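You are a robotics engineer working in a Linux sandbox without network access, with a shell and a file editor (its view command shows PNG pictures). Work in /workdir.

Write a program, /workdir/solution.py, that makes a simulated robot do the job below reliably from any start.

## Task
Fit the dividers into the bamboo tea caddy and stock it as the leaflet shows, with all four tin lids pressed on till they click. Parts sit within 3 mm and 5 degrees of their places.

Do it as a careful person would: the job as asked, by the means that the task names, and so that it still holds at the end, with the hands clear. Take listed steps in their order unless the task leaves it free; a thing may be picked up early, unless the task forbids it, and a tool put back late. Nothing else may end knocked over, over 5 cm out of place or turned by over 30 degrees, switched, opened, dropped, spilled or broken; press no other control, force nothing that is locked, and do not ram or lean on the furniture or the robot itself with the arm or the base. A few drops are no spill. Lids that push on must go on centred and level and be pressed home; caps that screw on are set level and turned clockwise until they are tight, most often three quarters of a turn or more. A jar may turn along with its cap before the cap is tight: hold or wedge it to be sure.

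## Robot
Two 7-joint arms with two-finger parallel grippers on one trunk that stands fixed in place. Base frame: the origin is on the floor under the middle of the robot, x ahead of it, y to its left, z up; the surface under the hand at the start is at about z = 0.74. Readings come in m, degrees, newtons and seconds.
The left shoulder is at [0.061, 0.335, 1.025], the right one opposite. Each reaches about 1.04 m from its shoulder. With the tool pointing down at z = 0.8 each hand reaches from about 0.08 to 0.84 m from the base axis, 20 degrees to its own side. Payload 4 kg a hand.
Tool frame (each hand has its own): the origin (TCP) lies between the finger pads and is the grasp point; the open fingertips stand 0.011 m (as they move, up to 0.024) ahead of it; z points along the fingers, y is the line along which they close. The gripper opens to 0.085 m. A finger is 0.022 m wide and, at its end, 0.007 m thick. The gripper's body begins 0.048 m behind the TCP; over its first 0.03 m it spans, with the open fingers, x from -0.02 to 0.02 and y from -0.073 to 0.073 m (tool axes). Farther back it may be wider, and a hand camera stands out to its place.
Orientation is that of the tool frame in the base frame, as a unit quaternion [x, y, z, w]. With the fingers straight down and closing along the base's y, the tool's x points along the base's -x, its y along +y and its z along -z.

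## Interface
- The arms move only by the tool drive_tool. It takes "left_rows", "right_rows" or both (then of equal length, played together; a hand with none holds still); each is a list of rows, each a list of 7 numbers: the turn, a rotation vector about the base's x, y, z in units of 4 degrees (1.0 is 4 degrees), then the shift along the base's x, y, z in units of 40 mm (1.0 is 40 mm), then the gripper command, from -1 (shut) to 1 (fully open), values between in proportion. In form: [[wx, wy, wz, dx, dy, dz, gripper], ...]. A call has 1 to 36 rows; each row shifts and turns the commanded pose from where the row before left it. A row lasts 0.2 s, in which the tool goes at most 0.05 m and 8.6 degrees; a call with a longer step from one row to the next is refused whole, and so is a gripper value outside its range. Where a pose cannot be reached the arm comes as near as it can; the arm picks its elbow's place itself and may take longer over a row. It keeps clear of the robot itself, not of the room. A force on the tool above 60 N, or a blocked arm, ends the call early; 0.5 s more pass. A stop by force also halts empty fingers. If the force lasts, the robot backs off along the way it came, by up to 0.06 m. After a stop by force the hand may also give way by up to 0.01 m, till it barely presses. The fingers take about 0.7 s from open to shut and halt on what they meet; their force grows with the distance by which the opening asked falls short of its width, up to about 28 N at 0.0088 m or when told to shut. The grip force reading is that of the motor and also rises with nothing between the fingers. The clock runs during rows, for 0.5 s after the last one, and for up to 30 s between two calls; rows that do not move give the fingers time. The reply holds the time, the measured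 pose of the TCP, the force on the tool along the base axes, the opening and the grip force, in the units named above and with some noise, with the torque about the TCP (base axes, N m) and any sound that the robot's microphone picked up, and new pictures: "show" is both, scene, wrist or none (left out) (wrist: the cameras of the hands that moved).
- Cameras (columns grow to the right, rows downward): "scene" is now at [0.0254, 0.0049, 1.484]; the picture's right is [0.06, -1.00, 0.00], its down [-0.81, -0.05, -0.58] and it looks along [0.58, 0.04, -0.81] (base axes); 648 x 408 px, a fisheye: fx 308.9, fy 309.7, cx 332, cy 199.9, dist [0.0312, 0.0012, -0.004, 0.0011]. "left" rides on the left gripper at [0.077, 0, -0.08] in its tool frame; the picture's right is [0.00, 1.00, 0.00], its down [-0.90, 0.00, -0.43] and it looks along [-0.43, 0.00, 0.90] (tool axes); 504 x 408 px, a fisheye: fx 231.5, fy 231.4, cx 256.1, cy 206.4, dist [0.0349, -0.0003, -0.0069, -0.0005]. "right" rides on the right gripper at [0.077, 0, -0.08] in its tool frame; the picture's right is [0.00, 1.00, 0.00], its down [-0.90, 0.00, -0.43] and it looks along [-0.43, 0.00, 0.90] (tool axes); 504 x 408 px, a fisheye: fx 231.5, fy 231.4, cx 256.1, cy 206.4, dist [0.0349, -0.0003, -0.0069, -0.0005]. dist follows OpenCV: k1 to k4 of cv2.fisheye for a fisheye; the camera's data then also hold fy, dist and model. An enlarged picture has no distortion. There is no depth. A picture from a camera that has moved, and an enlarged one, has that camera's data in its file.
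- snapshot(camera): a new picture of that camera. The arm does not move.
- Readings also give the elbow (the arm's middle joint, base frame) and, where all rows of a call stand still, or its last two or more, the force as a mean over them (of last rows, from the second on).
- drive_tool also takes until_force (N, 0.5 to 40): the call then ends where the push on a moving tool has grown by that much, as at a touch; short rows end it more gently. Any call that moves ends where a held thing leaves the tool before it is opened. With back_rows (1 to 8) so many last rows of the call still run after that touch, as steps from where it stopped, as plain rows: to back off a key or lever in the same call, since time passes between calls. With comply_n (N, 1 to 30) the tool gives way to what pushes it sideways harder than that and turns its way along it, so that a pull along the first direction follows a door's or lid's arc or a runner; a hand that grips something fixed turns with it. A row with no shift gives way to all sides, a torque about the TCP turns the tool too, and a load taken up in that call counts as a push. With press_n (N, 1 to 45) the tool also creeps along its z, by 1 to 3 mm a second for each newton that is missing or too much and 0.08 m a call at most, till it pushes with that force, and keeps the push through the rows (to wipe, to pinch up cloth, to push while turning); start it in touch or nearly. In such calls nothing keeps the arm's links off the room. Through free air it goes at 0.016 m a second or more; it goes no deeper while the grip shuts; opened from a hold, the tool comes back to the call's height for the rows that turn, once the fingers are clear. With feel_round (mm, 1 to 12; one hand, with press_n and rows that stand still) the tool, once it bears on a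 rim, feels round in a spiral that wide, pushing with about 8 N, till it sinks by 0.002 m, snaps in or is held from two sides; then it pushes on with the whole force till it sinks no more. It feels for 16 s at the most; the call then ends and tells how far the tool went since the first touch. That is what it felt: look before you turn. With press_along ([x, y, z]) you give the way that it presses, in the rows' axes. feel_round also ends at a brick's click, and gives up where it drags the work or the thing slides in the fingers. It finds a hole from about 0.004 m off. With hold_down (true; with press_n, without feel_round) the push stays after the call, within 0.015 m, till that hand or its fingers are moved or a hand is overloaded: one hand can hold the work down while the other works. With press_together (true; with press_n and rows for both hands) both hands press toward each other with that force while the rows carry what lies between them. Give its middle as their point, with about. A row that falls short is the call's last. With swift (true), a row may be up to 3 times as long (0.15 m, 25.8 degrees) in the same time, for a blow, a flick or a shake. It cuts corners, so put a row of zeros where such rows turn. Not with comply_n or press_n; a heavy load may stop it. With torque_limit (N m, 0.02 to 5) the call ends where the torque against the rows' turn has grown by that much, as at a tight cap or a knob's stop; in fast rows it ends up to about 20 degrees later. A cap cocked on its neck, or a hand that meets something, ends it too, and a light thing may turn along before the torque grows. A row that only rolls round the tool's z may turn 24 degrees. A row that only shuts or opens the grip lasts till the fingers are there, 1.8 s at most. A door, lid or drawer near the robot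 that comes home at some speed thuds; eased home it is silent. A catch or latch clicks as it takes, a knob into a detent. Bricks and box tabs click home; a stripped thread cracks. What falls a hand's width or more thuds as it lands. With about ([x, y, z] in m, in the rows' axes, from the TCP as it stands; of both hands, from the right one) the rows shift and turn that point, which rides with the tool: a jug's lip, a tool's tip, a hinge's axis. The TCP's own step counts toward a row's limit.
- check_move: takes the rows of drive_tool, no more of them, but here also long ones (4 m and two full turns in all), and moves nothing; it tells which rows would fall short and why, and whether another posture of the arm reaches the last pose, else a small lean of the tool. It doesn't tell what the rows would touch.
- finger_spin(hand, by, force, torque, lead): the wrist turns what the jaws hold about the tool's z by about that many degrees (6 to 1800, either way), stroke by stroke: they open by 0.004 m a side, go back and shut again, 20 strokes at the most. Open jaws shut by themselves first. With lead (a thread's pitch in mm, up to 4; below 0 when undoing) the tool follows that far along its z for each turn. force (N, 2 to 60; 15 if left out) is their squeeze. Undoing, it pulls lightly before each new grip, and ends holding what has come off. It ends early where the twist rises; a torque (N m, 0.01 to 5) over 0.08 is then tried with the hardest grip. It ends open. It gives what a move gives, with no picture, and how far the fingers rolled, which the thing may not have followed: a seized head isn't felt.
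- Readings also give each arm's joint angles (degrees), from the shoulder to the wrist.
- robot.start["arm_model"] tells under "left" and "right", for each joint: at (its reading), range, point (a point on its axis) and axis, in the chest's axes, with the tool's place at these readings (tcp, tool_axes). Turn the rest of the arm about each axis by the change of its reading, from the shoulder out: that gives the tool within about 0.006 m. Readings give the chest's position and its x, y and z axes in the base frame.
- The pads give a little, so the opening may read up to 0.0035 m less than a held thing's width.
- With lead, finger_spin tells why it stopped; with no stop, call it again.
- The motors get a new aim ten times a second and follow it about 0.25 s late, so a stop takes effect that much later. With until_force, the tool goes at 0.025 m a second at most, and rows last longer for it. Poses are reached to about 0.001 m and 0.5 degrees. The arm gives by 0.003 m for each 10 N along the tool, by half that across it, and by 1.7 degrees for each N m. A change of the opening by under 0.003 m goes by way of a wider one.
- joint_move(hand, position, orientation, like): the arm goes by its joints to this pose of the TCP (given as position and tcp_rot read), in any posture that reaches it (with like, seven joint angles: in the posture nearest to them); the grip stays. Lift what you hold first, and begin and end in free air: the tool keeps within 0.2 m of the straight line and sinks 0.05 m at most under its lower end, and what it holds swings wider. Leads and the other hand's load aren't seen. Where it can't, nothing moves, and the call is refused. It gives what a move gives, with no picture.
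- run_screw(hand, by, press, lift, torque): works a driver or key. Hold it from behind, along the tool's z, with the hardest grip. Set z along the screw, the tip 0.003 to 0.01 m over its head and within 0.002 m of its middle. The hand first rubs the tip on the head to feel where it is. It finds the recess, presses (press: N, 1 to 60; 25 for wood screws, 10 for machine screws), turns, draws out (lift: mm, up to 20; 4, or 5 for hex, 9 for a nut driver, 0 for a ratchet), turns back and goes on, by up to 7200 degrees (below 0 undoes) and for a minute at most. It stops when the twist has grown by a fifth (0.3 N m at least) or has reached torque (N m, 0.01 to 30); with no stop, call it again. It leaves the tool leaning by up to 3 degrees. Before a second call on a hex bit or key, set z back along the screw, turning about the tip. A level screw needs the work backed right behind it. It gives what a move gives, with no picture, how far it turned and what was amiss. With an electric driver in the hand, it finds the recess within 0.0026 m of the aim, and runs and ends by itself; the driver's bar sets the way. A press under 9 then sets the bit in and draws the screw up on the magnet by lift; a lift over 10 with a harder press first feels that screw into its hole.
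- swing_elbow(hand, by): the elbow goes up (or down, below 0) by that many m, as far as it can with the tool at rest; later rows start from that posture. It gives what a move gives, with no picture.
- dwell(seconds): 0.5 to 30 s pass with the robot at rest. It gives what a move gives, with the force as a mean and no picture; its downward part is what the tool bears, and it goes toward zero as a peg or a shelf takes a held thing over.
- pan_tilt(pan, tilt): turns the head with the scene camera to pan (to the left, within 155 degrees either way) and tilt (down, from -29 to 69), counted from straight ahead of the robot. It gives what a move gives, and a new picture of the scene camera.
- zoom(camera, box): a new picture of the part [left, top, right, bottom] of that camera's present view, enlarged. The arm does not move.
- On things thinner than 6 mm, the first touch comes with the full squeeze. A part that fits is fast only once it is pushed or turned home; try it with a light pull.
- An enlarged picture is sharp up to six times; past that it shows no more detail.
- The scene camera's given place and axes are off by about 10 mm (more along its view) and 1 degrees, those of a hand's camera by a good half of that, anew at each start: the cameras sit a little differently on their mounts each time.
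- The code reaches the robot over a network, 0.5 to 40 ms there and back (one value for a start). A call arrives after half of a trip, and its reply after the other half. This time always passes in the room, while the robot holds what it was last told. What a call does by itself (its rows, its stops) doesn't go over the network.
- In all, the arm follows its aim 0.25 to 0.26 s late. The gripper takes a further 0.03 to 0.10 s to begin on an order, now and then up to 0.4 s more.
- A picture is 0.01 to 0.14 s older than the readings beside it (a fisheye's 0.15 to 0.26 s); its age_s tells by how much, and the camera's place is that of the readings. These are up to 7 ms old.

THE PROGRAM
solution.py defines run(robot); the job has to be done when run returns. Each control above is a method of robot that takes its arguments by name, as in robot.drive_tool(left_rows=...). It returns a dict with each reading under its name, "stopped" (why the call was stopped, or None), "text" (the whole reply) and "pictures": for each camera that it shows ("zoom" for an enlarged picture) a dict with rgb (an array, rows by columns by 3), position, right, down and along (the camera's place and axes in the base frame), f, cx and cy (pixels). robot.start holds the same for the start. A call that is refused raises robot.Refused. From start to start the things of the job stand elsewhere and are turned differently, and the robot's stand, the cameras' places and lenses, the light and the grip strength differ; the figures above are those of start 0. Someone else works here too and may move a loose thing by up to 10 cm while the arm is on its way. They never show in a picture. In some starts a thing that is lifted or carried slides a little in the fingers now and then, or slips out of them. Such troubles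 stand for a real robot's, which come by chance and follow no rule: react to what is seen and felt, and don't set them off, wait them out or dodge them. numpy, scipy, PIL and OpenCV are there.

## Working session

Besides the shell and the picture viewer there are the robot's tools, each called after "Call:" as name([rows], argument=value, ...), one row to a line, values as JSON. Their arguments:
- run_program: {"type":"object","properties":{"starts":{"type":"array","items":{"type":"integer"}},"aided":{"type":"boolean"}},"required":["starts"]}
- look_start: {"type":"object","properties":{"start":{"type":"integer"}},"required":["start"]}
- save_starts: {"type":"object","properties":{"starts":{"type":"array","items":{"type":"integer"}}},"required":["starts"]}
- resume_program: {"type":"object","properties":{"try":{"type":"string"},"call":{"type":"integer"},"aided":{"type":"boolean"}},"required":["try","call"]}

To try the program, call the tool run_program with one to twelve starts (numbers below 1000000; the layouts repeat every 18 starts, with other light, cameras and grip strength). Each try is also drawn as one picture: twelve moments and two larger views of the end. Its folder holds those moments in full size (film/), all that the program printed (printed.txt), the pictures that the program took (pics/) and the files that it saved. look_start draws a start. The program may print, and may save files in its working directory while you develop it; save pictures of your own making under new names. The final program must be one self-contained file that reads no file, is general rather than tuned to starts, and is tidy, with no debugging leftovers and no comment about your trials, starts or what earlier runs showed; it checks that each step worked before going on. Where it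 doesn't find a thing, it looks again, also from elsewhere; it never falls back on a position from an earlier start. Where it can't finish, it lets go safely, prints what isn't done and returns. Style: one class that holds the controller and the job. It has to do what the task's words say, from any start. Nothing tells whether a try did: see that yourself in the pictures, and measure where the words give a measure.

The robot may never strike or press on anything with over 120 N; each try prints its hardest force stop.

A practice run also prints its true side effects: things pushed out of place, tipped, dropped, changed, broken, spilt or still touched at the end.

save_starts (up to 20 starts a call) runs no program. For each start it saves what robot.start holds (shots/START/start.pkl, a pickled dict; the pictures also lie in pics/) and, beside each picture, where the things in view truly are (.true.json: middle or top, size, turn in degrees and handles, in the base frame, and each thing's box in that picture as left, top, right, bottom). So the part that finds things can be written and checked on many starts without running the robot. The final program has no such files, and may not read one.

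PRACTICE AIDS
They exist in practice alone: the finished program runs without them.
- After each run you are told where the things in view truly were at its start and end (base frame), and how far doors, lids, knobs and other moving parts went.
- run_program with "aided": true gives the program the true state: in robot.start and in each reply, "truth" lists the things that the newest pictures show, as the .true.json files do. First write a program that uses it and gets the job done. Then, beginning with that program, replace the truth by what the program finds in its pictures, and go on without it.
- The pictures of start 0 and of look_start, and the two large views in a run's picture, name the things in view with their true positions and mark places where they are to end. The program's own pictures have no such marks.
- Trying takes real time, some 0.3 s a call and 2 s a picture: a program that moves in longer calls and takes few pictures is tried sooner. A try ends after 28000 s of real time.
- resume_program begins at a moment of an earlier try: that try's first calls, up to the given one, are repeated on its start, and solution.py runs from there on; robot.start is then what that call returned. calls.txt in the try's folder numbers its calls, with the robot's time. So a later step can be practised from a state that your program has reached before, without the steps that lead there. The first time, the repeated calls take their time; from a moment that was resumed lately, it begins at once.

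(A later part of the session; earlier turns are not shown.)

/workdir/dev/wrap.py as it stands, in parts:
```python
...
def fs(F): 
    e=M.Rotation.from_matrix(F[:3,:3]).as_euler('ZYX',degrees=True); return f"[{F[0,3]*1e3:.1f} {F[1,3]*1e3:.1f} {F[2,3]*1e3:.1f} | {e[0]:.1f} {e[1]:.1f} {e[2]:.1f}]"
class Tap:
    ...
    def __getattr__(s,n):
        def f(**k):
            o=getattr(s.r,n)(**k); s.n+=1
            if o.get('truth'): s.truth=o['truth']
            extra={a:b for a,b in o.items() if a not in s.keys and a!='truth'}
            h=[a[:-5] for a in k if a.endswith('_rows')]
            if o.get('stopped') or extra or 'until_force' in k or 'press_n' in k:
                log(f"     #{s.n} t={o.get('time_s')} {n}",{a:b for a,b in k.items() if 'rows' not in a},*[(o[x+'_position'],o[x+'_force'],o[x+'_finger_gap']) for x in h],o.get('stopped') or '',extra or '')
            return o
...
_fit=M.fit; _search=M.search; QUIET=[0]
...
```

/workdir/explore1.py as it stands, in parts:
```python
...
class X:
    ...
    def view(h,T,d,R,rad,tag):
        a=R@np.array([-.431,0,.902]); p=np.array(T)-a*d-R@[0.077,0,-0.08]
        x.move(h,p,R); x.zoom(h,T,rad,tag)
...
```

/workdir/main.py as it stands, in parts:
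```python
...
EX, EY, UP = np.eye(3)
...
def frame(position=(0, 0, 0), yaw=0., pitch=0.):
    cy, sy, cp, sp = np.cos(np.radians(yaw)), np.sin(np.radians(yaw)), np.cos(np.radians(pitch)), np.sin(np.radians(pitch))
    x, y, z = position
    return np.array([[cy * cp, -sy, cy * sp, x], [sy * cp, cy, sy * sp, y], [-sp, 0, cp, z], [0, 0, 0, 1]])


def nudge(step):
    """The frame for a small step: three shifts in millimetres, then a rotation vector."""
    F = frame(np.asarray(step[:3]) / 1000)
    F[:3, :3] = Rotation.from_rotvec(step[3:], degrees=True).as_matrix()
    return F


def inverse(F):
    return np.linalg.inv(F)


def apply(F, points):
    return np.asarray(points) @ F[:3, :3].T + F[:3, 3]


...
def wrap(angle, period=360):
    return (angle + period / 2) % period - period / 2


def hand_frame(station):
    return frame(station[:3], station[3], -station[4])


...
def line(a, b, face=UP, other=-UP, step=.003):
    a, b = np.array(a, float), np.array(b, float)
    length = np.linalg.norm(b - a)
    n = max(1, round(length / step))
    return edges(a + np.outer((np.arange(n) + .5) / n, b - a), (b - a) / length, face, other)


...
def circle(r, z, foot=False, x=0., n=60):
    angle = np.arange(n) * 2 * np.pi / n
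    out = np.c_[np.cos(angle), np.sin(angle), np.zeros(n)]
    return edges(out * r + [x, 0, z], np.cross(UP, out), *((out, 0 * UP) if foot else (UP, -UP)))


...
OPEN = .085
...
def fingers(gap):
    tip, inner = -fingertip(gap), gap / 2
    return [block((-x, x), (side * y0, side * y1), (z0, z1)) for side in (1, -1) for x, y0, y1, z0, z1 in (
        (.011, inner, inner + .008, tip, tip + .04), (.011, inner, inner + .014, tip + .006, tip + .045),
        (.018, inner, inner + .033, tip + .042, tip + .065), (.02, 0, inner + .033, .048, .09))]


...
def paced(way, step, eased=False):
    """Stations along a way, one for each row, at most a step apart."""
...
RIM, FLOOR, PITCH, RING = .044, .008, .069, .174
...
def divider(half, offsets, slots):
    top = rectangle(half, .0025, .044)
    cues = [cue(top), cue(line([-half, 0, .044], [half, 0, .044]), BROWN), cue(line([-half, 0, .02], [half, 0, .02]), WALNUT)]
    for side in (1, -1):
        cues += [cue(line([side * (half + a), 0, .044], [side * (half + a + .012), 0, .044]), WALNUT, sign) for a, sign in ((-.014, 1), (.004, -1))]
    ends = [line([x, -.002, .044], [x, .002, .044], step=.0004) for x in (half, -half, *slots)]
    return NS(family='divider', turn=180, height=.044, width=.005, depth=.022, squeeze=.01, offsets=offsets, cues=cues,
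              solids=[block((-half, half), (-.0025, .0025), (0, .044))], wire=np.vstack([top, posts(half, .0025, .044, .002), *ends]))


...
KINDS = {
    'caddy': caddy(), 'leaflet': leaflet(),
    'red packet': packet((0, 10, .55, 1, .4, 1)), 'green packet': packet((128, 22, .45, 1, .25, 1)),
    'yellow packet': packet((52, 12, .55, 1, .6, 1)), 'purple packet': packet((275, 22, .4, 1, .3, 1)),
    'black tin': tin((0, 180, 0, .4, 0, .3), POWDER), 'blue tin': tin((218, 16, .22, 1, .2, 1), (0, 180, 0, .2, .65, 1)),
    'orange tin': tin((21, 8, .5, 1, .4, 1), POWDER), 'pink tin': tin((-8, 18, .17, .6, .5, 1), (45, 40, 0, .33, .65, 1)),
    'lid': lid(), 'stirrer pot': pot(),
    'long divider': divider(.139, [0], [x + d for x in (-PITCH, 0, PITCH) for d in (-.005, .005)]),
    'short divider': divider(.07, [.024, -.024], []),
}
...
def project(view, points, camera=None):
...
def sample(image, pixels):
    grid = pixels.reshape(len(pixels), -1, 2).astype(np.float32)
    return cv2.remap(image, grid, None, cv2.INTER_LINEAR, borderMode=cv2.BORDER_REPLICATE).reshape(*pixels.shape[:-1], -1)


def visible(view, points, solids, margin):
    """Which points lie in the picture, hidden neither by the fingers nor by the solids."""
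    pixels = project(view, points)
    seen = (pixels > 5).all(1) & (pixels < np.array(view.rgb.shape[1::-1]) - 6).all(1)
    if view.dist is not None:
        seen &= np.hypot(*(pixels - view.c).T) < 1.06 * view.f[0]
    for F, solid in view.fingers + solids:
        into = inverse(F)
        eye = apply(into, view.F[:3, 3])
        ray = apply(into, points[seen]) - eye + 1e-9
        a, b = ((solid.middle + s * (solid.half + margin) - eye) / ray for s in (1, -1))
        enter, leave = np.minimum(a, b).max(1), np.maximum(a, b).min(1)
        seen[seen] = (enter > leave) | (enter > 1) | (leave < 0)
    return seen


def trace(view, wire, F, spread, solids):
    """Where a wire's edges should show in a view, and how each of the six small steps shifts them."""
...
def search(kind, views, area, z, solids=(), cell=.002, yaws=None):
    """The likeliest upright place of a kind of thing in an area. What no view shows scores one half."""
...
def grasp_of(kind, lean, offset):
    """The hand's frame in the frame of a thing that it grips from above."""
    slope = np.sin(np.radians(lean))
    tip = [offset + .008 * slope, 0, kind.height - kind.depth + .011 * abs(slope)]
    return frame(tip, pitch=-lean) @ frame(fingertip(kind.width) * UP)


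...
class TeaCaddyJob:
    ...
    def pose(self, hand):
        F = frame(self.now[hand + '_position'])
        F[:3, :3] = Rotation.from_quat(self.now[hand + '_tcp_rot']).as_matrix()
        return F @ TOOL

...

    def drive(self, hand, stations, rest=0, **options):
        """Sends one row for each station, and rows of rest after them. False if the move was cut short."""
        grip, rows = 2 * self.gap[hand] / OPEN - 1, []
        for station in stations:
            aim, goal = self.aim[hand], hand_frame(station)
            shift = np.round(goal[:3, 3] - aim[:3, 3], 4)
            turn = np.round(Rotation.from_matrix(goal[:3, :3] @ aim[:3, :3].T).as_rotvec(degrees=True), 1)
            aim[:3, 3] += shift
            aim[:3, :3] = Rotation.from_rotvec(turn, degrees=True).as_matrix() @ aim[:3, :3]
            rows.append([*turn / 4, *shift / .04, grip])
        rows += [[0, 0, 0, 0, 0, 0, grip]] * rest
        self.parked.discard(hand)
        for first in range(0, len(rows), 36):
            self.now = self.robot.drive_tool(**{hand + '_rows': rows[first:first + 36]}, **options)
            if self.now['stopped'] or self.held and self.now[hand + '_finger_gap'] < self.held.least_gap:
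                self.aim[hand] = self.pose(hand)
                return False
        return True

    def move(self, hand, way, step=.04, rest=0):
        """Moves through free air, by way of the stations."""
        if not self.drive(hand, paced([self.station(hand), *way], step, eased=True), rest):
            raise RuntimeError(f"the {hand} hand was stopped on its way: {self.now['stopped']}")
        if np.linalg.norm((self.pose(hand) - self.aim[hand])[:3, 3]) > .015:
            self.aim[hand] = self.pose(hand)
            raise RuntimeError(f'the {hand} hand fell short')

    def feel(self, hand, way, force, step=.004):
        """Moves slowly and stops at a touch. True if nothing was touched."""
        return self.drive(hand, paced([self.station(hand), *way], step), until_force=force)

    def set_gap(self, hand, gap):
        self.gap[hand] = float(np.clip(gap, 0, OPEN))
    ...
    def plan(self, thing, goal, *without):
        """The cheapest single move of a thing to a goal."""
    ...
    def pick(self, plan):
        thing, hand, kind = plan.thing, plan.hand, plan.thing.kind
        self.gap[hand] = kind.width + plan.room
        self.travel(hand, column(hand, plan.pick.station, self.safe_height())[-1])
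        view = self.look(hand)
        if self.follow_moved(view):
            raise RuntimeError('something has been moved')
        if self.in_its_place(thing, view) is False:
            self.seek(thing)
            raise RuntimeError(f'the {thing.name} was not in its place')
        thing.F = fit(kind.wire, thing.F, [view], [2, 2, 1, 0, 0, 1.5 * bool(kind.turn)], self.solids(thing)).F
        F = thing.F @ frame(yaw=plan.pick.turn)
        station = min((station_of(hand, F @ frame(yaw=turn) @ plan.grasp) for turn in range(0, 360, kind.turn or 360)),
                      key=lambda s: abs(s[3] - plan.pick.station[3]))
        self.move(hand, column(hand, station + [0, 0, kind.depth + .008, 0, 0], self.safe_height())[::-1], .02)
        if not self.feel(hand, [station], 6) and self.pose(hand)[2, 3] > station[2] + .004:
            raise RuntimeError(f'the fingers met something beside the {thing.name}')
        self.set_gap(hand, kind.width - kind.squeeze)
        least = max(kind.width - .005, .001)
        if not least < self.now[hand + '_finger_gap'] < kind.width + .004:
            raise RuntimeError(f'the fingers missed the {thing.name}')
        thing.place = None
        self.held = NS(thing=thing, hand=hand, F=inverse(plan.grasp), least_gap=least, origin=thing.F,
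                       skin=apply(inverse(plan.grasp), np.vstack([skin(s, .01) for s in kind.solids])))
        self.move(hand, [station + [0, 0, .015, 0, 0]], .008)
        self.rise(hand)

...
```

Call:
run_program(starts=[5,7], aided=true)

```text
start 5: the program ran to its end; ended at 325 s after 149 calls; force stops 0; side effects: tea short1 is still touched; picture: runs/012_start5/film.png
truly, at the start (base frame, m): bamboo tea caddy middle [0.531, -0.005, 0.762], turned -2.0 degrees; long divider middle [0.518, 0.451, 0.766], turned 1.0 degrees; short divider middle [0.519, 0.413, 0.766], turned -89.0 degrees; short divider middle [0.52, 0.375, 0.766], turned -89.0 degrees; short divider middle [0.521, 0.337, 0.766], turned -89.0 degrees; black coffee tin middle [0.385, -0.137, 0.771], turned -16.0 degrees; blue sugar tin middle [0.676, -0.148, 0.771], turned -6.0 degrees; orange cocoa tin middle [0.573, -0.139, 0.771], turned 76.0 degrees; pink whitener tin middle [0.409, -0.388, 0.775], turned 40.0 degrees; red tea packet middle [0.509, -0.354, 0.801], turned -9.0 degrees; green tea packet middle [0.749, -0.306, 0.797], turned -139.0 degrees; yellow tea packet middle [0.599, 0.269, 0.801], turned -160.0 degrees; purple tea packet middle [0.621, -0.266, 0.801], turned 85.0 degrees; stirrer pot middle [0.797, 0.312, 0.789], turned -165.0 degrees; tin lid middle [0.604, -0.489, 0.752], turned 72.0 degrees; tin lid middle [0.408, -0.237, 0.755], turned -90.0 degrees
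truly, at the end (base frame, m): bamboo tea caddy middle [0.532, -0.005, 0.762], turned -2.0 degrees; long divider middle [0.504, -0.004, 0.77], turned -2.0 degrees; short divider middle [0.434, -0.002, 0.77], turned 178.0 degrees; short divider middle [0.314, 0.637, 1.053], turned -40.0 degrees; short divider middle [0.504, -0.005, 0.77], turned 178.0 degrees; black coffee tin middle [0.385, -0.137, 0.771], turned -16.0 degrees; blue sugar tin middle [0.676, -0.148, 0.771], turned -6.0 degrees; orange cocoa tin middle [0.573, -0.139, 0.771], turned 76.0 degrees; pink whitener tin middle [0.409, -0.388, 0.775], turned 40.0 degrees; red tea packet middle [0.509, -0.354, 0.801], turned -9.0 degrees; green tea packet middle [0.749, -0.306, 0.797], turned -139.0 degrees; yellow tea packet middle [0.6, 0.268, 0.801], turned -160.0 degrees; purple tea packet middle [0.621, -0.266, 0.801], turned 85.0 degrees; stirrer pot middle [0.797, 0.312, 0.789], turned -165.0 degrees; tin lid middle [0.604, -0.489, 0.752], turned 72.0 degrees; tin lid middle [0.408, -0.237, 0.755], turned -90.0 degrees
short divider: the short divider does not go in
Stopped: lost. Not done: short divider, black tin, blue tin, orange tin, pink tin, lid, lid, lid, lid, red packet, green packet, yellow packet, purple packet, stirrer pot

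start 7: the program ran to its end; ended at 247 s after 107 calls; force stops 0; side effects: tea short0 is still touched; picture: runs/012_start7/film.png
truly, at the start (base frame, m): bamboo tea caddy middle [0.593, 0.052, 0.762], turned -91.0 degrees; long divider middle [0.575, 0.488, 0.766], turned 0.0 degrees; short divider middle [0.575, 0.45, 0.766], turned -90.0 degrees; short divider middle [0.575, 0.412, 0.766], turned -90.0 degrees; short divider middle [0.575, 0.374, 0.766], turned -90.0 degrees; black coffee tin middle [0.461, -0.216, 0.775], turned -94.0 degrees; blue sugar tin middle [0.695, -0.178, 0.775], turned 86.0 degrees; orange cocoa tin middle [0.564, -0.23, 0.775], turned -23.0 degrees; pink whitener tin middle [0.682, -0.46, 0.771], turned -1.0 degrees; red tea packet middle [0.635, -0.333, 0.801], turned -4.0 degrees; green tea packet middle [0.842, -0.333, 0.797], turned 19.0 degrees; yellow tea packet middle [0.522, 0.603, 0.797], turned -157.0 degrees; purple tea packet middle [0.838, -0.215, 0.797], turned -110.0 degrees; stirrer pot middle [0.43, 0.188, 0.789], turned -174.0 degrees; tin lid middle [0.56, -0.446, 0.752], turned 17.0 degrees; tin lid middle [0.414, -0.092, 0.752], turned 97.0 degrees
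truly, at the end (base frame, m): bamboo tea caddy middle [0.593, 0.052, 0.762], turned -91.0 degrees; long divider middle [0.593, 0.081, 0.77], turned -91.0 degrees; short divider middle [0.286, 0.602, 1.064], turned -40.0 degrees; short divider middle [0.575, 0.412, 0.766], turned -90.0 degrees; short divider middle [0.575, 0.374, 0.766], turned -90.0 degrees; black coffee tin middle [0.461, -0.216, 0.775], turned -94.0 degrees; blue sugar tin middle [0.695, -0.178, 0.775], turned 86.0 degrees; orange cocoa tin middle [0.564, -0.23, 0.775], turned -23.0 degrees; pink whitener tin middle [0.682, -0.46, 0.771], turned -1.0 degrees; red tea packet middle [0.635, -0.333, 0.801], turned -4.0 degrees; green tea packet middle [0.842, -0.333, 0.797], turned 19.0 degrees; yellow tea packet middle [0.522, 0.603, 0.797], turned -157.0 degrees; purple tea packet middle [0.838, -0.215, 0.797], turned -110.0 degrees; stirrer pot middle [0.43, 0.188, 0.789], turned -174.0 degrees; tin lid middle [0.56, -0.446, 0.752], turned 17.0 degrees; tin lid middle [0.414, -0.092, 0.752], turned 97.0 degrees
short divider: the short divider does not go in
Stopped: lost. Not done: short divider, short divider, short divider, black tin, blue tin, orange tin, pink tin, lid, lid, lid, lid, red packet, green packet, yellow packet, purple packet, stirrer pot
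```

```bash
cd /workdir && sed -n '/^calib/p;/^   [a-z]/p' runs/012_start7/dev.txt | cut -c1-150; sed -n '/^== /,$p' runs/012_start7/dev.txt | cut -c1-230 | head -70; tail -1 runs/012_start7/dev.txt
```

```text
calib left [0.5 -0.4 5.7 | -0.4 -0.3 -0.1] [594.3 82.1 739.1 | -91.4 0.0 0.0]
calib right [3.8 -1.0 -3.3 | -0.6 0.6 0.1] [594.9 81.8 739.5 | -91.2 0.0 0.0]
calib scene [-6.2 -6.8 -3.9 | 0.7 -0.3 -1.1] [594.9 81.8 739.5 | -91.2 0.0 0.0]
   caddy [594.9 81.8 739.5 | -91.2 0.0 0.0] TRUE-err [ 1.4  1.3 -0.5] yaw -0.2 tilt 0
   leaflet [785.7 102.3 739.5 | 3.9 0.0 0.0] 
   red packet [636.1 -331.0 743.8 | 86.8 0.0 0.0] TRUE-err [1.1 2.  0.3] yaw 0.8 tilt 0
   green packet [843.6 -330.4 740.4 | 18.6 0.0 0.0] TRUE-err [1.6 2.6 0.9] yaw -0.4 tilt 0
   yellow packet [523.3 605.3 740.8 | 23.1 0.0 0.0] TRUE-err [1.3 2.3 1.3] yaw 0.1 tilt 0
   purple packet [838.9 -213.2 740.4 | 70.9 0.0 0.0] TRUE-err [0.9 1.8 0.9] yaw 0.9 tilt 0
   black tin [461.8 -214.9 742.7 | 0.0 0.0 0.0] TRUE-err [ 0.8  1.1 -1.3] yaw 0.0 tilt 0
   blue tin [695.8 -175.9 744.0 | 0.0 0.0 0.0] TRUE-err [ 0.8  2.1 -0. ] yaw 0.0 tilt 0
   orange tin [565.0 -228.8 743.7 | 0.0 0.0 0.0] TRUE-err [ 1.   1.2 -0.3] yaw 0.0 tilt 0
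   pink tin [684.5 -458.1 737.7 | 0.0 0.0 0.0] TRUE-err [ 2.5  1.9 -2.3] yaw 0.0 tilt 0
   lid [415.3 -90.2 741.2 | 0.0 0.0 0.0] TRUE-err [1.3 1.8 0.7] yaw 0.0 tilt 0
   lid [434.2 23.0 740.0 | 0.0 0.0 0.0] TRUE-err [ 20.2 115.   -0.5] yaw 0.0 tilt 0
   lid [560.6 -444.5 739.8 | 0.0 0.0 0.0] TRUE-err [ 0.6  1.5 -0.7] yaw 0.0 tilt 0
   lid [577.7 295.4 745.4 | 0.0 0.0 0.0] TRUE-err [163.7 387.4   4.9] yaw 0.0 tilt 0
   stirrer pot [430.3 189.5 740.9 | 0.0 0.0 0.0] TRUE-err [0.3 1.5 0.9] yaw 0.0 tilt 0
   long divider [575.9 490.2 743.8 | -0.0 0.0 0.0] TRUE-err [ 0.9  2.2 -0.2] yaw -0.0 tilt 0
   short divider [575.7 376.5 743.5 | -0.2 0.0 0.0] TRUE-err [ 0.7  2.5 -0.5] yaw -0.2 tilt 0
   short divider [575.7 414.2 743.8 | -0.1 0.0 0.0] TRUE-err [ 0.7  2.2 -0.2] yaw -0.1 tilt 0
   short divider [575.9 452.2 744.2 | 0.0 0.0 0.0] TRUE-err [0.9 2.2 0.2] yaw 0.0 tilt 0
== long divider #45 t=108.9 real 157 cpu 86
  pick long divider left cost 0.2 room 0.02 from [ 0.576  0.49   0.79  -0.     0.   ] (0.2) to [  0.595   0.082   0.794 -91.156   0.   ] (0.0)
     #46 t=142.7 drive_tool {} ([0.5752, 0.4909, 0.9087], [-0.1, -0.4, -0.6], 0.0246)  {'left_mean force': [-0.07, 0.27, -0.04], 'right_mean force': [0.1, -0.32, 0.05], "left joints allow a turn about the tool's z of": [200.0, -23
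     #47 t=None snapshot {'camera': 'left'}  {'taken': ''}
    look #47 left land [-0.7 0.7 -0.8 | -0.2 0.1 -0.2] j [-27.2, 39.3, -17.1, 77.8, 11.6, 64.8, 9.0] gap 0.0246
      fit long divider q=0.77 n=270 d=[-0.2 -1.3 -0.7 | -0.2 0.0 0.0]
     #48 t=145.1 drive_tool {} ([0.5755, 0.4864, 0.8203], [-1.0, 0.2, 0.6], 0.0246)  {"left joints allow a turn about the tool's z of": [200.0, -230.0]}
     #49 t=147.2 drive_tool {'until_force': 6} ([0.5757, 0.4887, 0.7885], [-0.2, -0.2, -0.1], 0.0246)  {"left joints allow a turn about the tool's z of": [200.0, -230.0]}
     #50 t=148.9 drive_tool {} ([0.5758, 0.4886, 0.7887], [0.9, -1.0, -0.2], 0.0046)  {'left_mean force': [0.2, -0.15, 0.16], 'right_mean force': [-0.14, 0.06, -0.13], "left joints allow a turn about the tool's z of": [200.0, -230
     #51 t=150.3 drive_tool {} ([0.5756, 0.4885, 0.8052], [-0.6, -0.2, -0.8], 0.0046)  {"left joints allow a turn about the tool's z of": [200.0, -230.0]}
     #52 t=152.8 drive_tool {} ([0.577, 0.4875, 0.9305], [0.5, -0.4, -0.8], 0.0046)  {"left joints allow a turn about the tool's z of": [200.0, -230.0]}
  picked 0.0046 39.9 [0.5, -0.4, -0.8]
     #53 t=157.3 drive_tool {} ([0.5958, 0.0808, 0.9306], [-0.8, 0.4, -0.3], 0.0046)  {'left_mean force': [-0.28, 0.09, -0.62], 'right_mean force': [0.0, -0.16, -0.02], "left joints allow a turn about the tool's z of": [140.0, -26
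     #54 t=None snapshot {'camera': 'left'}  {'taken': ''}
    look #54 left land [1.0 0.9 -0.3 | -0.3 -0.0 -0.1] j [8.1, 49.1, -38.7, 61.7, 28.8, 78.1, 49.1] gap 0.0046
      fit long divider q=0.75 n=88 d=[-1.7 -0.6 1.8 | -0.1 0.0 0.3]
      fit caddy q=0.83 n=330 d=[-0.3 -1.1 -0.6 | -0.3 0.0 0.0]
    held [-1.7 -0.6 -44.6 | -0.1 0.0 0.3] TRUE-err [-1.   1.5  0. ] yaw -0.5 tilt 0 caddy TRUE-err [ 0.1  1.7 -1.1] yaw -0.5 tilt 0
     #55 t=159.9 drive_tool {} ([0.595, 0.0806, 0.8433], [0.4, -0.4, -0.9], 0.0046)  {'left_mean force': [0.28, 0.07, -0.29], 'right_mean force': [0.27, -0.39, -0.11], "left joints allow a turn about the tool's z of": [140.0, -270
     #56 t=None snapshot {'camera': 'left'}  {'taken': ''}
    look #56 left land [-0.1 0.4 -0.2 | -0.1 -0.0 -0.1] j [8.1, 53.9, -36.1, 69.1, 31.2, 66.6, 46.5] gap 0.0046
      fit long divider q=0.75 n=87 d=[-0.1 0.0 0.3 | 0.0 0.3 -0.0]
      fit caddy q=0.80 n=202 d=[0.6 -0.4 0.7 | -0.0 0.0 0.0]
    held [-1.8 -0.6 -44.3 | -0.0 0.3 0.3] TRUE-err [-0.7  1.3 -0. ] yaw -0.5 tilt 0 caddy TRUE-err [-0.3  1.1 -0.4] yaw -0.5 tilt 0
     #57 t=161.2 drive_tool {} ([0.5933, 0.0795, 0.8402], [0.6, -0.1, -0.7], 0.0046)  {"left joints allow a turn about the tool's z of": [140.0, -270.0]}
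     #58 t=162.3 drive_tool {} ([0.5941, 0.0804, 0.8435], [0.0, 0.7, 0.4], 0.0046)  {"left joints allow a turn about the tool's z of": [140.0, -270.0]}
     #59 t=164.0 drive_tool {'until_force': 7} ([0.5944, 0.0806, 0.8271], [0.0, -0.2, -0.6], 0.0046)  {"left joints allow a turn about the tool's z of": [140.0, -270.0]}
     #60 t=165.1 drive_tool {} ([0.5946, 0.0777, 0.8273], [-0.5, 1.1, -0.2], 0.0046)  {"left joints allow a turn about the tool's z of": [140.0, -270.0]}
     #61 t=167.9 drive_tool {'until_force': 12} ([0.5941, 0.0792, 0.7968], [-0.1, 1.2, 0.2], 0.0046)  {"left joints allow a turn about the tool's z of": [150.0, -270.0]}
     #62 t=170.0 drive_tool {'until_force': 8} ([0.5939, 0.0788, 0.7926], [0.2, 0.5, 0.6], 0.0046) stopped in row 7 (left hand): the force on the tool changed by as much as was asked; the commanded pose now lies on the row's line,
     #63 t=171.6 drive_tool {} ([0.5939, 0.0789, 0.7926], [0.6, 0.0, 0.0], 0.017)  {'left_mean force': [-0.09, 0.04, -0.08], 'right_mean force': [0.32, 0.07, 0.01], "left joints allow a turn about the tool's z of": [150.0, -270.0]
     #64 t=173.1 drive_tool {} ([0.5943, 0.0781, 0.8208], [-0.6, 0.7, 0.5], 0.017)  {"left joints allow a turn about the tool's z of": [140.0, -270.0]}
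     #65 t=175.8 drive_tool {} ([0.5938, 0.0797, 0.9092], [0.9, 1.7, 0.7], 0.017)  {'left_mean force': [-0.35, 0.31, 0.29], 'right_mean force': [0.15, 0.0, -0.11], "left joints allow a turn about the tool's z of": [140.0, -270.0]}
     #66 t=None snapshot {'camera': 'left'}  {'taken': ''}
    look #66 left land [-0.9 -0.1 -0.3 | 0.0 -0.5 -0.2] j [8.2, 49.6, -36.9, 64.5, 27.8, 74.3, 49.1] gap 0.017
      fit caddy q=0.86 n=319 d=[-0.4 0.4 -0.6 | -0.0 0.0 0.0]
      fit long divider q=0.71 n=270 d=[0.5 -0.1 0.7 | -0.1 0.4 0.0]
  seated True [0.5 -0.1 0.7 | -0.1 0.4 0.0] TRUE-err [-0.3  1.4 -0.2] yaw -0.5 tilt 0
== short divider #66 t=175.8 real 194 cpu 86
  pick short divider left cost 0.2 room 0.02 from [0.6   0.452 0.791 0.025 0.   ] (0.2) to [ 0.62   0.15   0.793 -1.484  0.   ] (0.0)
     #67 t=180.5 drive_tool {} ([0.6011, 0.4532, 0.9085], [0.3, 0.4, 0.4], 0.025)  {'left_mean force': [-0.15, -0.01, 0.02], 'right_mean force': [0.21, 0.05, 0.09], "left joints allow a turn about the tool's z of": [200.0, -220.0]
     #68 t=None snapshot {'camera': 'left'}  {'taken': ''}
    look #68 left land [1.2 1.0 -1.0 | -0.3 -0.3 -0.1] j [-21.4, 40.7, -15.5, 74.8, 10.8, 65.6, 5.3] gap 0.025
      fit short divider q=0.78 n=162 d=[-0.8 -1.4 -1.4 | -0.3 0.0 0.0]
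     #69 t=182.8 drive_tool {} ([0.5995, 0.4499, 0.8187], [0.7, -0.5, 0.1], 0.025)  {"left joints allow a turn about the tool's z of": [200.0, -230.0]}
     #70 t=184.9 drive_tool {'until_force': 6} ([0.5995, 0.4501, 0.7893], [0.1, -0.3, 0.2], 0.025)  {"left joints allow a turn about the tool's z of": [200.0, -230.0]}
     #71 t=186.7 drive_tool {} ([0.5995, 0.4501, 0.7892], [-0.4, 0.1, -0.1], 0.0049)  {'left_mean force': [0.03, -0.08, -0.17], 'right_mean force': [0.27, 0.15, 0.1], "left joints allow a turn about the tool's z of": [200.0, -230.
     #72 t=188.0 drive_tool {} ([0.6, 0.4499, 0.8047], [0.6, -1.1, -0.1], 0.0049)  {"left joints allow a turn about the tool's z of": [200.0, -230.0]}
     #73 t=190.5 drive_tool {} ([0.5999, 0.4512, 0.9305], [-0.1, 0.8, -0.1], 0.0049)  {"left joints allow a turn about the tool's z of": [200.0, -220.0]}
  picked 0.0049 39.8 [-0.1, 0.8, -0.1]
     #74 t=194.0 drive_tool {} ([0.6203, 0.1516, 0.9321], [0.7, -0.6, -0.6], 0.0049)  {'left_mean force': [0.08, -0.13, -0.2], 'right_mean force': [0.03, -0.05, -0.21], "left joints allow a turn about the tool's z of": [220.0, -18
     #75 t=None snapshot {'camera': 'left'}  {'taken': ''}
    look #75 left land [0.7 1.2 1.2 | -0.0 -0.3 0.0] j [10.1, 43.9, -15.7, 63.9, 11.5, 73.3, -23.3] gap 0.0049
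      fit short divider q=0.68 n=80 d=[-3.2 -0.0 -1.7 | 0.2 7.9 0.2]
      fit caddy q=0.81 n=362 d=[0.3 0.1 -0.6 | 0.1 0.0 0.0]
    held [-27.2 -0.0 -48.1 | 0.2 7.9 0.2] TRUE-err [ 0.3  0.2 -3.4] yaw 0.7 tilt 0 caddy TRUE-err [ 0.2  1.3 -1.5] yaw -0.4 tilt 0
     #76 t=196.9 drive_tool {} ([0.6163, 0.1509, 0.848], [0.3, -0.4, 0.4], 0.0049)  {'left_mean force': [-0.25, -0.28, -0.21], 'right_mean force': [-0.12, 0.28, 0.23], "left joints allow a turn about the tool's z of": [240.0, -200
     #77 t=None snapshot {'camera': 'left'}  {'taken': ''}
    look #77 left land [0.1 0.6 -1.9 | 0.2 -0.4 -0.2] j [10.8, 43.6, -14.2, 82.2, 16.5, 48.2, -29.4] gap 0.0049
      fit short divider q=0.37 n=84 d=[4.4 -0.1 2.1 | -0.1 1.2 0.0]
      fit caddy q=0.83 n=282 d=[0.3 -0.2 -0.2 | 0.1 0.0 0.1]
    held [-22.6 -0.1 -46.7 | 0.1 9.2 0.2] TRUE-err [ 6.  -0.  -1.4] yaw -0.3 tilt 8 caddy TRUE-err [-0.   0.9 -1.7] yaw -0.4 tilt 0
     #78 t=198.3 drive_tool {} ([0.6099, 0.1509, 0.8431], [0.5, 0.6, -0.5], 0.0049)  {"left joints allow a turn about the tool's z of": [240.0, -200.0]}
     #79 t=199.4 drive_tool {} ([0.6126, 0.1512, 0.8452], [-0.7, 0.3, -0.9], 0.0049)  {"left joints allow a turn about the tool's z of": [230.0, -200.0]}
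     #80 t=201.5 drive_tool {'until_force': 7} ([0.6141, 0.1498, 0.8334], [2.0, -1.0, 0.8], 0.0049) stopped in row 6 (left hand): the force on the tool changed by as much as was asked; the commanded pose now lies on the row's line
     #81 t=203.4 drive_tool {} ([0.6084, 0.1509, 0.8483], [0.1, -0.5, -0.6], 0.0049)  {'left_mean force': [0.13, 0.08, -0.17], 'right_mean force': [-0.16, -0.03, -0.08], "left joints allow a turn about the tool's z of": [240.0, -2
     #82 t=None snapshot {'camera': 'left'}  {'taken': ''}
    look #82 left land [-1.6 0.6 0.6 | -0.4 0.1 0.2] j [11.7, 42.3, -13.4, 84.8, 17.0, 46.2, -30.3] gap 0.0049
      fit short divider q=0.62 n=86 d=[1.5 -0.1 1.1 | -0.3 3.3 -0.3]
      fit caddy q=0.82 n=290 d=[-0.1 -0.2 0.2 | 0.0 0.0 0.1]
END t=246.6 real 262 cpu 87
```

```bash
cd /workdir && grep -m1 '#62' runs/012_start7/dev.txt | cut -c100-700; python3 - <<'EOF'
s=open('dev/wrap.py').read()
s=s.replace("if a not in s.keys and a!='truth'}","if a not in s.keys and a not in('truth','taken') and 'mean force' not in a and 'joints allow' not in a}")
s=s.replace("if o.get('stopped') or extra or 'until_force' in k or 'press_n' in k:","if o.get('stopped') or extra or 'press_n' in k:")
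s=s.replace("o.get('stopped') or '',extra","(o.get('stopped') or '').split('; the commanded')[0].replace('the force on the tool changed by as much as was asked','touch'),extra")
open('dev/wrap.py','w').write(s)
EOF
cat > dev/show.py <<'EOF'
"""show.py RUN call,call,... [scale] [nowire]: draws saved views with the believed wires"""
import sys,pickle; sys.path.insert(0,'/workdir')
from main import *
def load(run,n):
    D=pickle.load(open(f'/workdir/runs/{run}/view{n:04d}.pkl','rb')); v=NS(**D['view']); v.rgb=v.rgb.astype('f4')
    D['things']=[NS(name=a,kind=KINDS[a],F=F,place=p) for a,F,p in D['things']]; return v,NS(**D)
def draw(v,wires,k=1.5):
    im=cv2.resize(v.rgb.astype('u1'),None,fx=k,fy=k,interpolation=cv2.INTER_CUBIC)
    for W,F,col in wires:
        t=trace(v,W,F,np.zeros(6),[])
        if t:
            for u in (t.pixels+.5)*k-.5: cv2.circle(im,tuple(np.round(u*4).astype(int)),2,col,-1,cv2.LINE_AA,2)
    return im
def sheet(ims,cols=3,fn='/workdir/tmp/a.png'):
    h=max(i.shape[0] for i in ims); w=max(i.shape[1] for i in ims); cols=min(cols,len(ims))
    ims=[np.pad(i,((0,h-i.shape[0]),(0,w-i.shape[1]),(0,0))) for i in ims]; ims+=[ims[0]*0]*(-len(ims)%cols)
    cv2.imwrite(fn,np.vstack([np.hstack(ims[i:i+cols]) for i in range(0,len(ims),cols)])[...,::-1])
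if __name__=='__main__':
    ims=[]
    for n in sys.argv[2].split(','):
        v,D=load(sys.argv[1],int(n))
        W=[(KINDS[D.held[0]].wire,D.pose@D.held[1],(0,255,255))] if D.held else [(t.kind.wire,t.F,(0,255,255)) for t in D.things]
        ims.append(draw(v,[] if len(sys.argv)>4 else W,float(sys.argv[3]) if len(sys.argv)>3 else 1))
    sheet(ims)
EOF
python3 dev/show.py 012_start7 56,75,77 1.2 x
```

```text
stopped in row 7 (left hand): the force on the tool changed by as much as was asked; the commanded pose now lies on the row's line, as far along as the tool got {"left joints allow a turn about the tool's z of": [150.0, -270.0], 'stopped in row 7 (left hand)': "the force on the tool changed by as much as was asked; the commanded pose now lies on the row's line, as far along as the tool got"}
```

View /workdir/tmp/a.png

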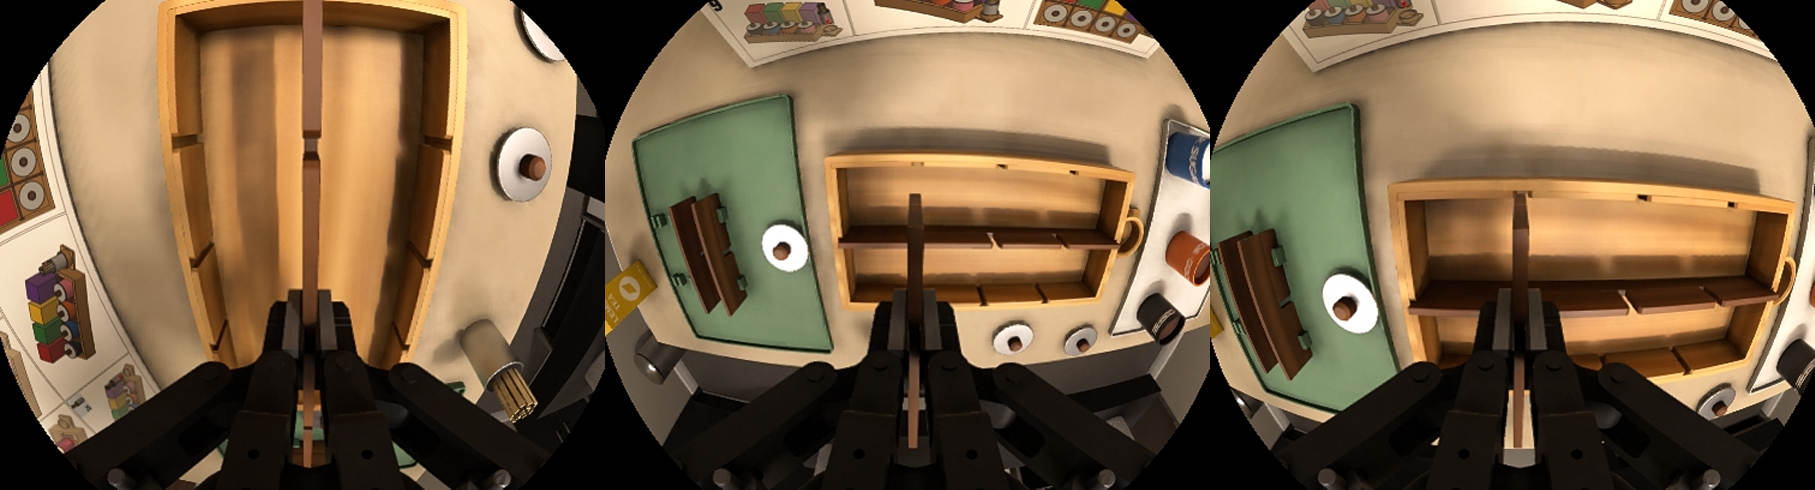

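```bash
cd /workdir && python3 - <<'EOF'
import sys; sys.path.insert(0,'dev')
from show import *
ims=[]
for run,n in(('012_start7',56),('012_start7',75),('012_start5',56)):
    try: v,D=load(run,n)
    except Exception as e: print(e); continue
    F=D.pose@frame([D.held[1][0,3] if 'long' in D.held[0] else -.024,0,-.0445 if 'long' in D.held[0] else -.0464])
    y,x=np.mgrid[-.012:.012:.0002,-.145:.145:.0002]
    im=sample(v.rgb,project(v,apply(F,np.dstack([x,y,0*x+.044]))))
    im=(255*(im/255)**.7).astype('u1')
    for t in range(-140,141,10): im[:(14 if t%50==0 else 6),int((t+145)*5)]=(0,255,255)
    ims.append(im)
sheet(ims,1)
EOF
```

```text
[Errno 2] No such file or directory: '/workdir/runs/012_start5/view0056.pkl'
```

View /workdir/tmp/a.png

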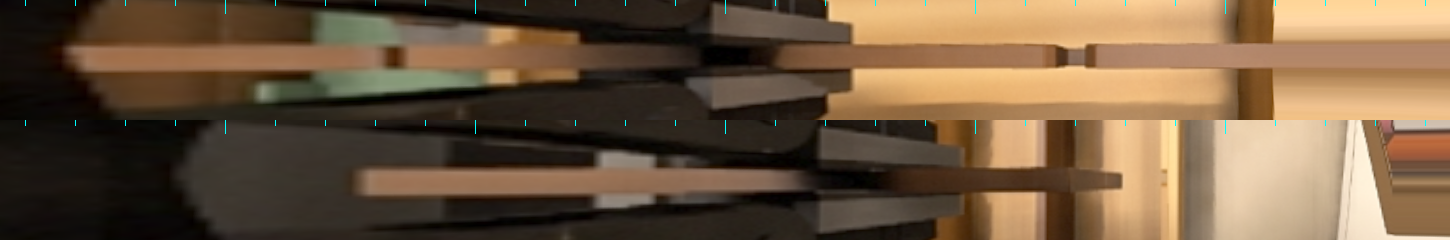

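```bash
cd /workdir && cat > dev/ed.py <<'EOF'
def edit(*pairs,fn='/workdir/main.py'):
    s=open(fn).read()
    for a,b in zip(pairs[::2],pairs[1::2]):
        assert s.count(a)==1,(s.count(a),a)
        s=s.replace(a,b)
    open(fn,'w').write(s)
def method(name,new,fn='/workdir/main.py'):
    import re
    s=open(fn).read()
    m=re.search(r'^( *)def '+name+r'\(',s,re.M); ind=m.group(1)
    e=re.search(r'\n\n+(?= {0,%d}\S)'%len(ind),s[m.start():]); 
    end=m.start()+e.start() if e else len(s)
    open(fn,'w').write(s[:m.start()]+new.strip('\n')+s[end:])
EOF
python3 - <<'EOF'
import sys; sys.path.insert(0,'dev')
from ed import *
edit("(.02, 0, inner + .033, .048, .09))]","(.02, min(inner, .012), inner + .033, .06, .09))]",
"""    ends = [line([x, -.002, .044], [x, .002, .044], step=.0004) for x in (half, -half, *slots)]
""","""    ends = [line([x, -.0012, .044], [x, .0012, .044], step=.0002) for x in (half, -half, *slots)]
    ends += [line([s * half, -.0012, 0], [s * half, .0012, 0], s * EX, 0 * UP, .0002) for s in (1, -1)]
""",
"[x + d for x in (-PITCH, 0, PITCH) for d in (-.005, .005)]","[x + d for x in (-PITCH, PITCH) for d in (-.004, .004)]",
"[.024, -.024]","[.024]",
"""    for F, solid in view.fingers + solids:
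""","""    for F, solid, grow in [(*s, 0) for s in view.fingers] + [(*s, margin) for s in solids]:
""","(solid.half + margin)","(solid.half + grow)",
"""        self.held = NS(thing=thing, hand=hand, F=inverse(plan.grasp), least_gap=least, origin=thing.F,
""","""        grip = inverse(self.pose(hand)) @ hand_frame(station) @ inverse(plan.grasp)
        grip = frame([grip[0, 3], 0, grip[2, 3]], pitch=np.degrees(np.arcsin(grip[0, 2])))
        self.held = NS(thing=thing, hand=hand, F=grip, least_gap=least, origin=thing.F,
""")
method('drive','''
    def drive(self, hand, stations, rest=0, **options):
        """Sends one row for each station, and rows of rest after them. False if the move was cut short."""
        grip, rows, aims = 2 * self.gap[hand] / OPEN - 1, [], [self.aim[hand]]
        for station in stations:
            aim, goal = aims[-1].copy(), hand_frame(station)
            shift = np.round(goal[:3, 3] - aim[:3, 3], 4)
            turn = np.round(Rotation.from_matrix(goal[:3, :3] @ aim[:3, :3].T).as_rotvec(degrees=True), 1)
            aim[:3, 3] += shift
            aim[:3, :3] = Rotation.from_rotvec(turn, degrees=True).as_matrix() @ aim[:3, :3]
            aims.append(aim)
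            rows.append([*turn / 4, *shift / .04, grip])
        rows += [[0, 0, 0, 0, 0, 0, grip]] * rest
        self.parked.discard(hand)
        for first in range(0, len(rows), 36):
            self.now = self.robot.drive_tool(**{hand + '_rows': rows[first:first + 36]}, **options)
            self.aim[hand] = aims[min(first + 36, len(stations))]
            if self.now['stopped']:
                pose = self.pose(hand)
                if 'until_force' in options:
                    self.aim[hand] = min(aims, key=lambda aim: abs(aim[2, 3] - pose[2, 3]))
                    self.aim[hand][2, 3] = pose[2, 3]
                else:
                    self.aim[hand] = pose
                return False
        return True
''')
method('move','''
    def move(self, hand, way, step=.04, rest=0):
        """Moves through free air, by way of the stations. At rest, a miss beyond the usual scatter is allowed for."""
        if not self.drive(hand, paced([self.station(hand), *way], step, eased=True), rest):
            raise RuntimeError(f"the {hand} hand was stopped on its way: {self.now['stopped']}")
        miss = inverse(self.aim[hand]) @ self.pose(hand)
        shift, turn = miss[:3, 3] * 1000, Rotation.from_matrix(miss[:3, :3]).as_rotvec(degrees=True)
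        if np.linalg.norm(shift) > 20:
            self.aim[hand] = self.pose(hand)
            raise RuntimeError(f'the {hand} hand fell short')
        if rest:
            self.aim[hand] = self.aim[hand] @ nudge(np.r_[shift - shift.clip(-1, 1), turn - turn.clip(-.45, .45)])
''')
EOF
cat > dev/thold.py <<'EOF'
import sys,glob; sys.path.insert(0,'/workdir/dev')
from show import *
from wrap import fs,_fit
for run in sys.argv[1:]:
    for f in sorted(glob.glob(f'/workdir/runs/{run}/view*.pkl')):
        n=int(f[-8:-4]); v,D=load(run,n)
        if not D.held: continue
        K=KINDS[D.held[0]]; v.fingers=[(D.pose,s) for s in fingers(K.width)]
        G=inverse(grasp_of(K,0,K.offsets[0]))
        r=_fit(K.wire,D.pose@G,[v],[3,.4,3,.3,3,.4]); print(run,n,D.held[0],round(r.quality,2),r.count,fs(inverse(D.pose@G)@r.F))
EOF
cd tmp && python3 ../dev/thold.py 012_start7 012_start5
```

```text
012_start7 54 long divider 0.77 206 [0.0 -0.6 1.1 | -0.1 -0.9 0.3]
012_start7 56 long divider 0.75 210 [0.0 -0.6 1.1 | -0.1 -0.8 0.2]
012_start7 75 short divider 0.73 169 [-2.1 0.3 -0.3 | -0.2 0.8 0.2]
012_start7 77 short divider 0.71 169 [0.4 0.3 1.2 | -0.3 -0.9 0.1]
012_start7 82 short divider 0.79 169 [-2.1 0.3 0.7 | -0.2 1.7 0.1]
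012_start7 90 short divider 0.6 170 [3.7 0.0 8.3 | 0.2 8.6 0.1]
012_start7 98 short divider 0.5 170 [3.6 0.0 -2.5 | 0.4 4.6 0.3]
012_start5 55 long divider 0.49 200 [-1.9 -1.0 0.1 | 0.4 1.7 0.4]
012_start5 57 long divider 0.54 191 [1.2 -1.2 -3.3 | 0.4 -2.3 0.5]
012_start5 76 short divider 0.42 160 [5.5 -0.5 -3.7 | 0.1 -3.3 0.3]
012_start5 78 short divider 0.4 152 [6.0 -0.6 -3.6 | 0.2 -3.4 0.3]
012_start5 97 short divider 0.48 145 [4.4 -0.8 -4.2 | 0.2 -3.7 0.4]
012_start5 99 short divider 0.44 144 [3.2 -0.8 -3.1 | 0.2 -5.4 0.4]
012_start5 118 short divider 0.49 150 [6.4 -0.7 -3.8 | 0.2 -2.0 0.4]
012_start5 120 short divider 0.43 143 [5.4 -0.9 -2.6 | 0.2 -4.6 0.4]
012_start5 127 short divider 0.52 152 [2.0 -0.5 -5.9 | 0.1 -3.1 0.4]
012_start5 134 short divider 0.45 160 [3.2 -0.5 -5.2 | 0.2 -3.0 0.3]
012_start5 141 short divider 0.53 143 [1.6 -0.8 -5.0 | 0.1 -4.2 0.5]
```

```bash
cd /workdir && sed -n '/^calib/p' runs/012_start5/dev.txt; grep -E 'held|pick |picked|seated' runs/012_start5/dev.txt | cut -c1-170 | head -16; python3 - <<'EOF'
import sys; sys.path.insert(0,'dev')
from show import *
ims=[]
for run,n in(('012_start5',55),('012_start5',76),('012_start5',97),('012_start7',75),('012_start7',77)):
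    v,D=load(run,n); K=KINDS[D.held[0]]; v.fingers=[(D.pose,s) for s in fingers(K.width)]
    F=D.pose@inverse(grasp_of(K,0,K.offsets[0])); v.rgb=255*(v.rgb/255)**.7
    ims.append(draw(v,[(K.wire[::3],F,(0,255,255))],3)[250:,620:900])
sheet(ims,5)
EOF
```

```text
calib left [0.4 3.3 -10.4 | -0.3 0.2 -0.2] [503.1 -4.7 738.5 | -1.3 0.0 0.0]
calib right [2.6 -1.1 4.1 | -0.7 -0.1 -0.3] [502.2 -4.1 739.4 | -1.8 0.0 0.0]
calib scene [6.1 3.2 -12.4 | -0.5 -0.0 0.3] [502.2 -4.1 739.4 | -1.8 0.0 0.0]
  pick long divider left cost 0.2 room 0.02 from [0.517 0.45  0.79  1.538 0.   ] (0.2) to [ 0.502 -0.004  0.794 -1.803  0.   ] (0.0)
  picked 0.0047 23.8 [0.6, -0.5, -0.2]
    held [1.0 -0.8 -46.4 | 0.2 -0.3 0.3] TRUE-err [-0.3 -1.  -0.8] yaw 0.3 tilt 0 caddy TRUE-err [ 0.3 -0.2 -1.9] yaw 0.6 tilt 0
    held [1.0 -1.1 -46.1 | 0.3 -0.5 0.5] TRUE-err [-0.3 -1.5 -0.7] yaw 0.5 tilt 0 caddy TRUE-err [ 0.2 -0.8 -1.2] yaw 0.6 tilt 0
  seated True [0.5 -0.6 0.1 | -0.0 0.0 0.0] TRUE-err [-0.5 -1.3 -1.6] yaw 0.6 tilt 0
  pick short divider left cost 0.2 room 0.02 from [0.494 0.411 0.79  1.629 0.   ] (0.2) to [  0.435   0.021   0.793 -91.342   0.   ] (0.0)
  picked 0.0047 23.8 [0.3, 0.1, -0.7]
    held [24.1 -0.5 -45.9 | 0.3 -1.0 0.2] TRUE-err [-0.2 -0.1 -0.1] yaw 0.1 tilt 0 caddy TRUE-err [-0.2  0.6 -1.2] yaw 0.7 tilt 0
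    held [24.4 -0.5 -46.5 | 0.4 -1.2 0.2] TRUE-err [-0.2 -0.3 -0.8] yaw 0.8 tilt 1 caddy TRUE-err [-0.7  0.7 -1.1] yaw 0.7 tilt 0
  seated True [-0.5 0.2 -0.6 | 179.9 -0.0 0.0] TRUE-err [-0.2 -0.9 -2.1] yaw 0.7 tilt 0
  pick short divider left cost 0.3 room 0.02 from [0.496 0.336 0.79  1.309 0.   ] (0.3) to [  0.504   0.02    0.793 -91.286   0.   ] (0.0)
  picked 0.005 23.5 [-0.8, 0.4, -1.2]
    held [23.4 -0.6 -48.6 | 0.3 1.1 0.3] TRUE-err [-0.3 -0.7 -1.3] yaw 0.6 tilt 3 caddy TRUE-err [-0.3 -0.3 -1.5] yaw 0.7 tilt 0
    held [23.1 -0.8 -49.2 | 0.3 1.5 0.3] TRUE-err [-0.3 -0.8 -1.5] yaw 0.2 tilt 2 caddy TRUE-err [-0.9  0.1 -1.2] yaw 0.7 tilt 0
  seated True [-0.5 -0.4 -1.2 | 180.0 -0.1 -0.0] TRUE-err [-0.5 -0.4 -2.9] yaw 0.7 tilt 0
  pick short divider left cost 0.0 room 0.02 from [0.495 0.373 0.79  1.729 0.   ] (0.0) to [  0.573   0.018   0.793 -91.281   0.   ] (0.0)
```

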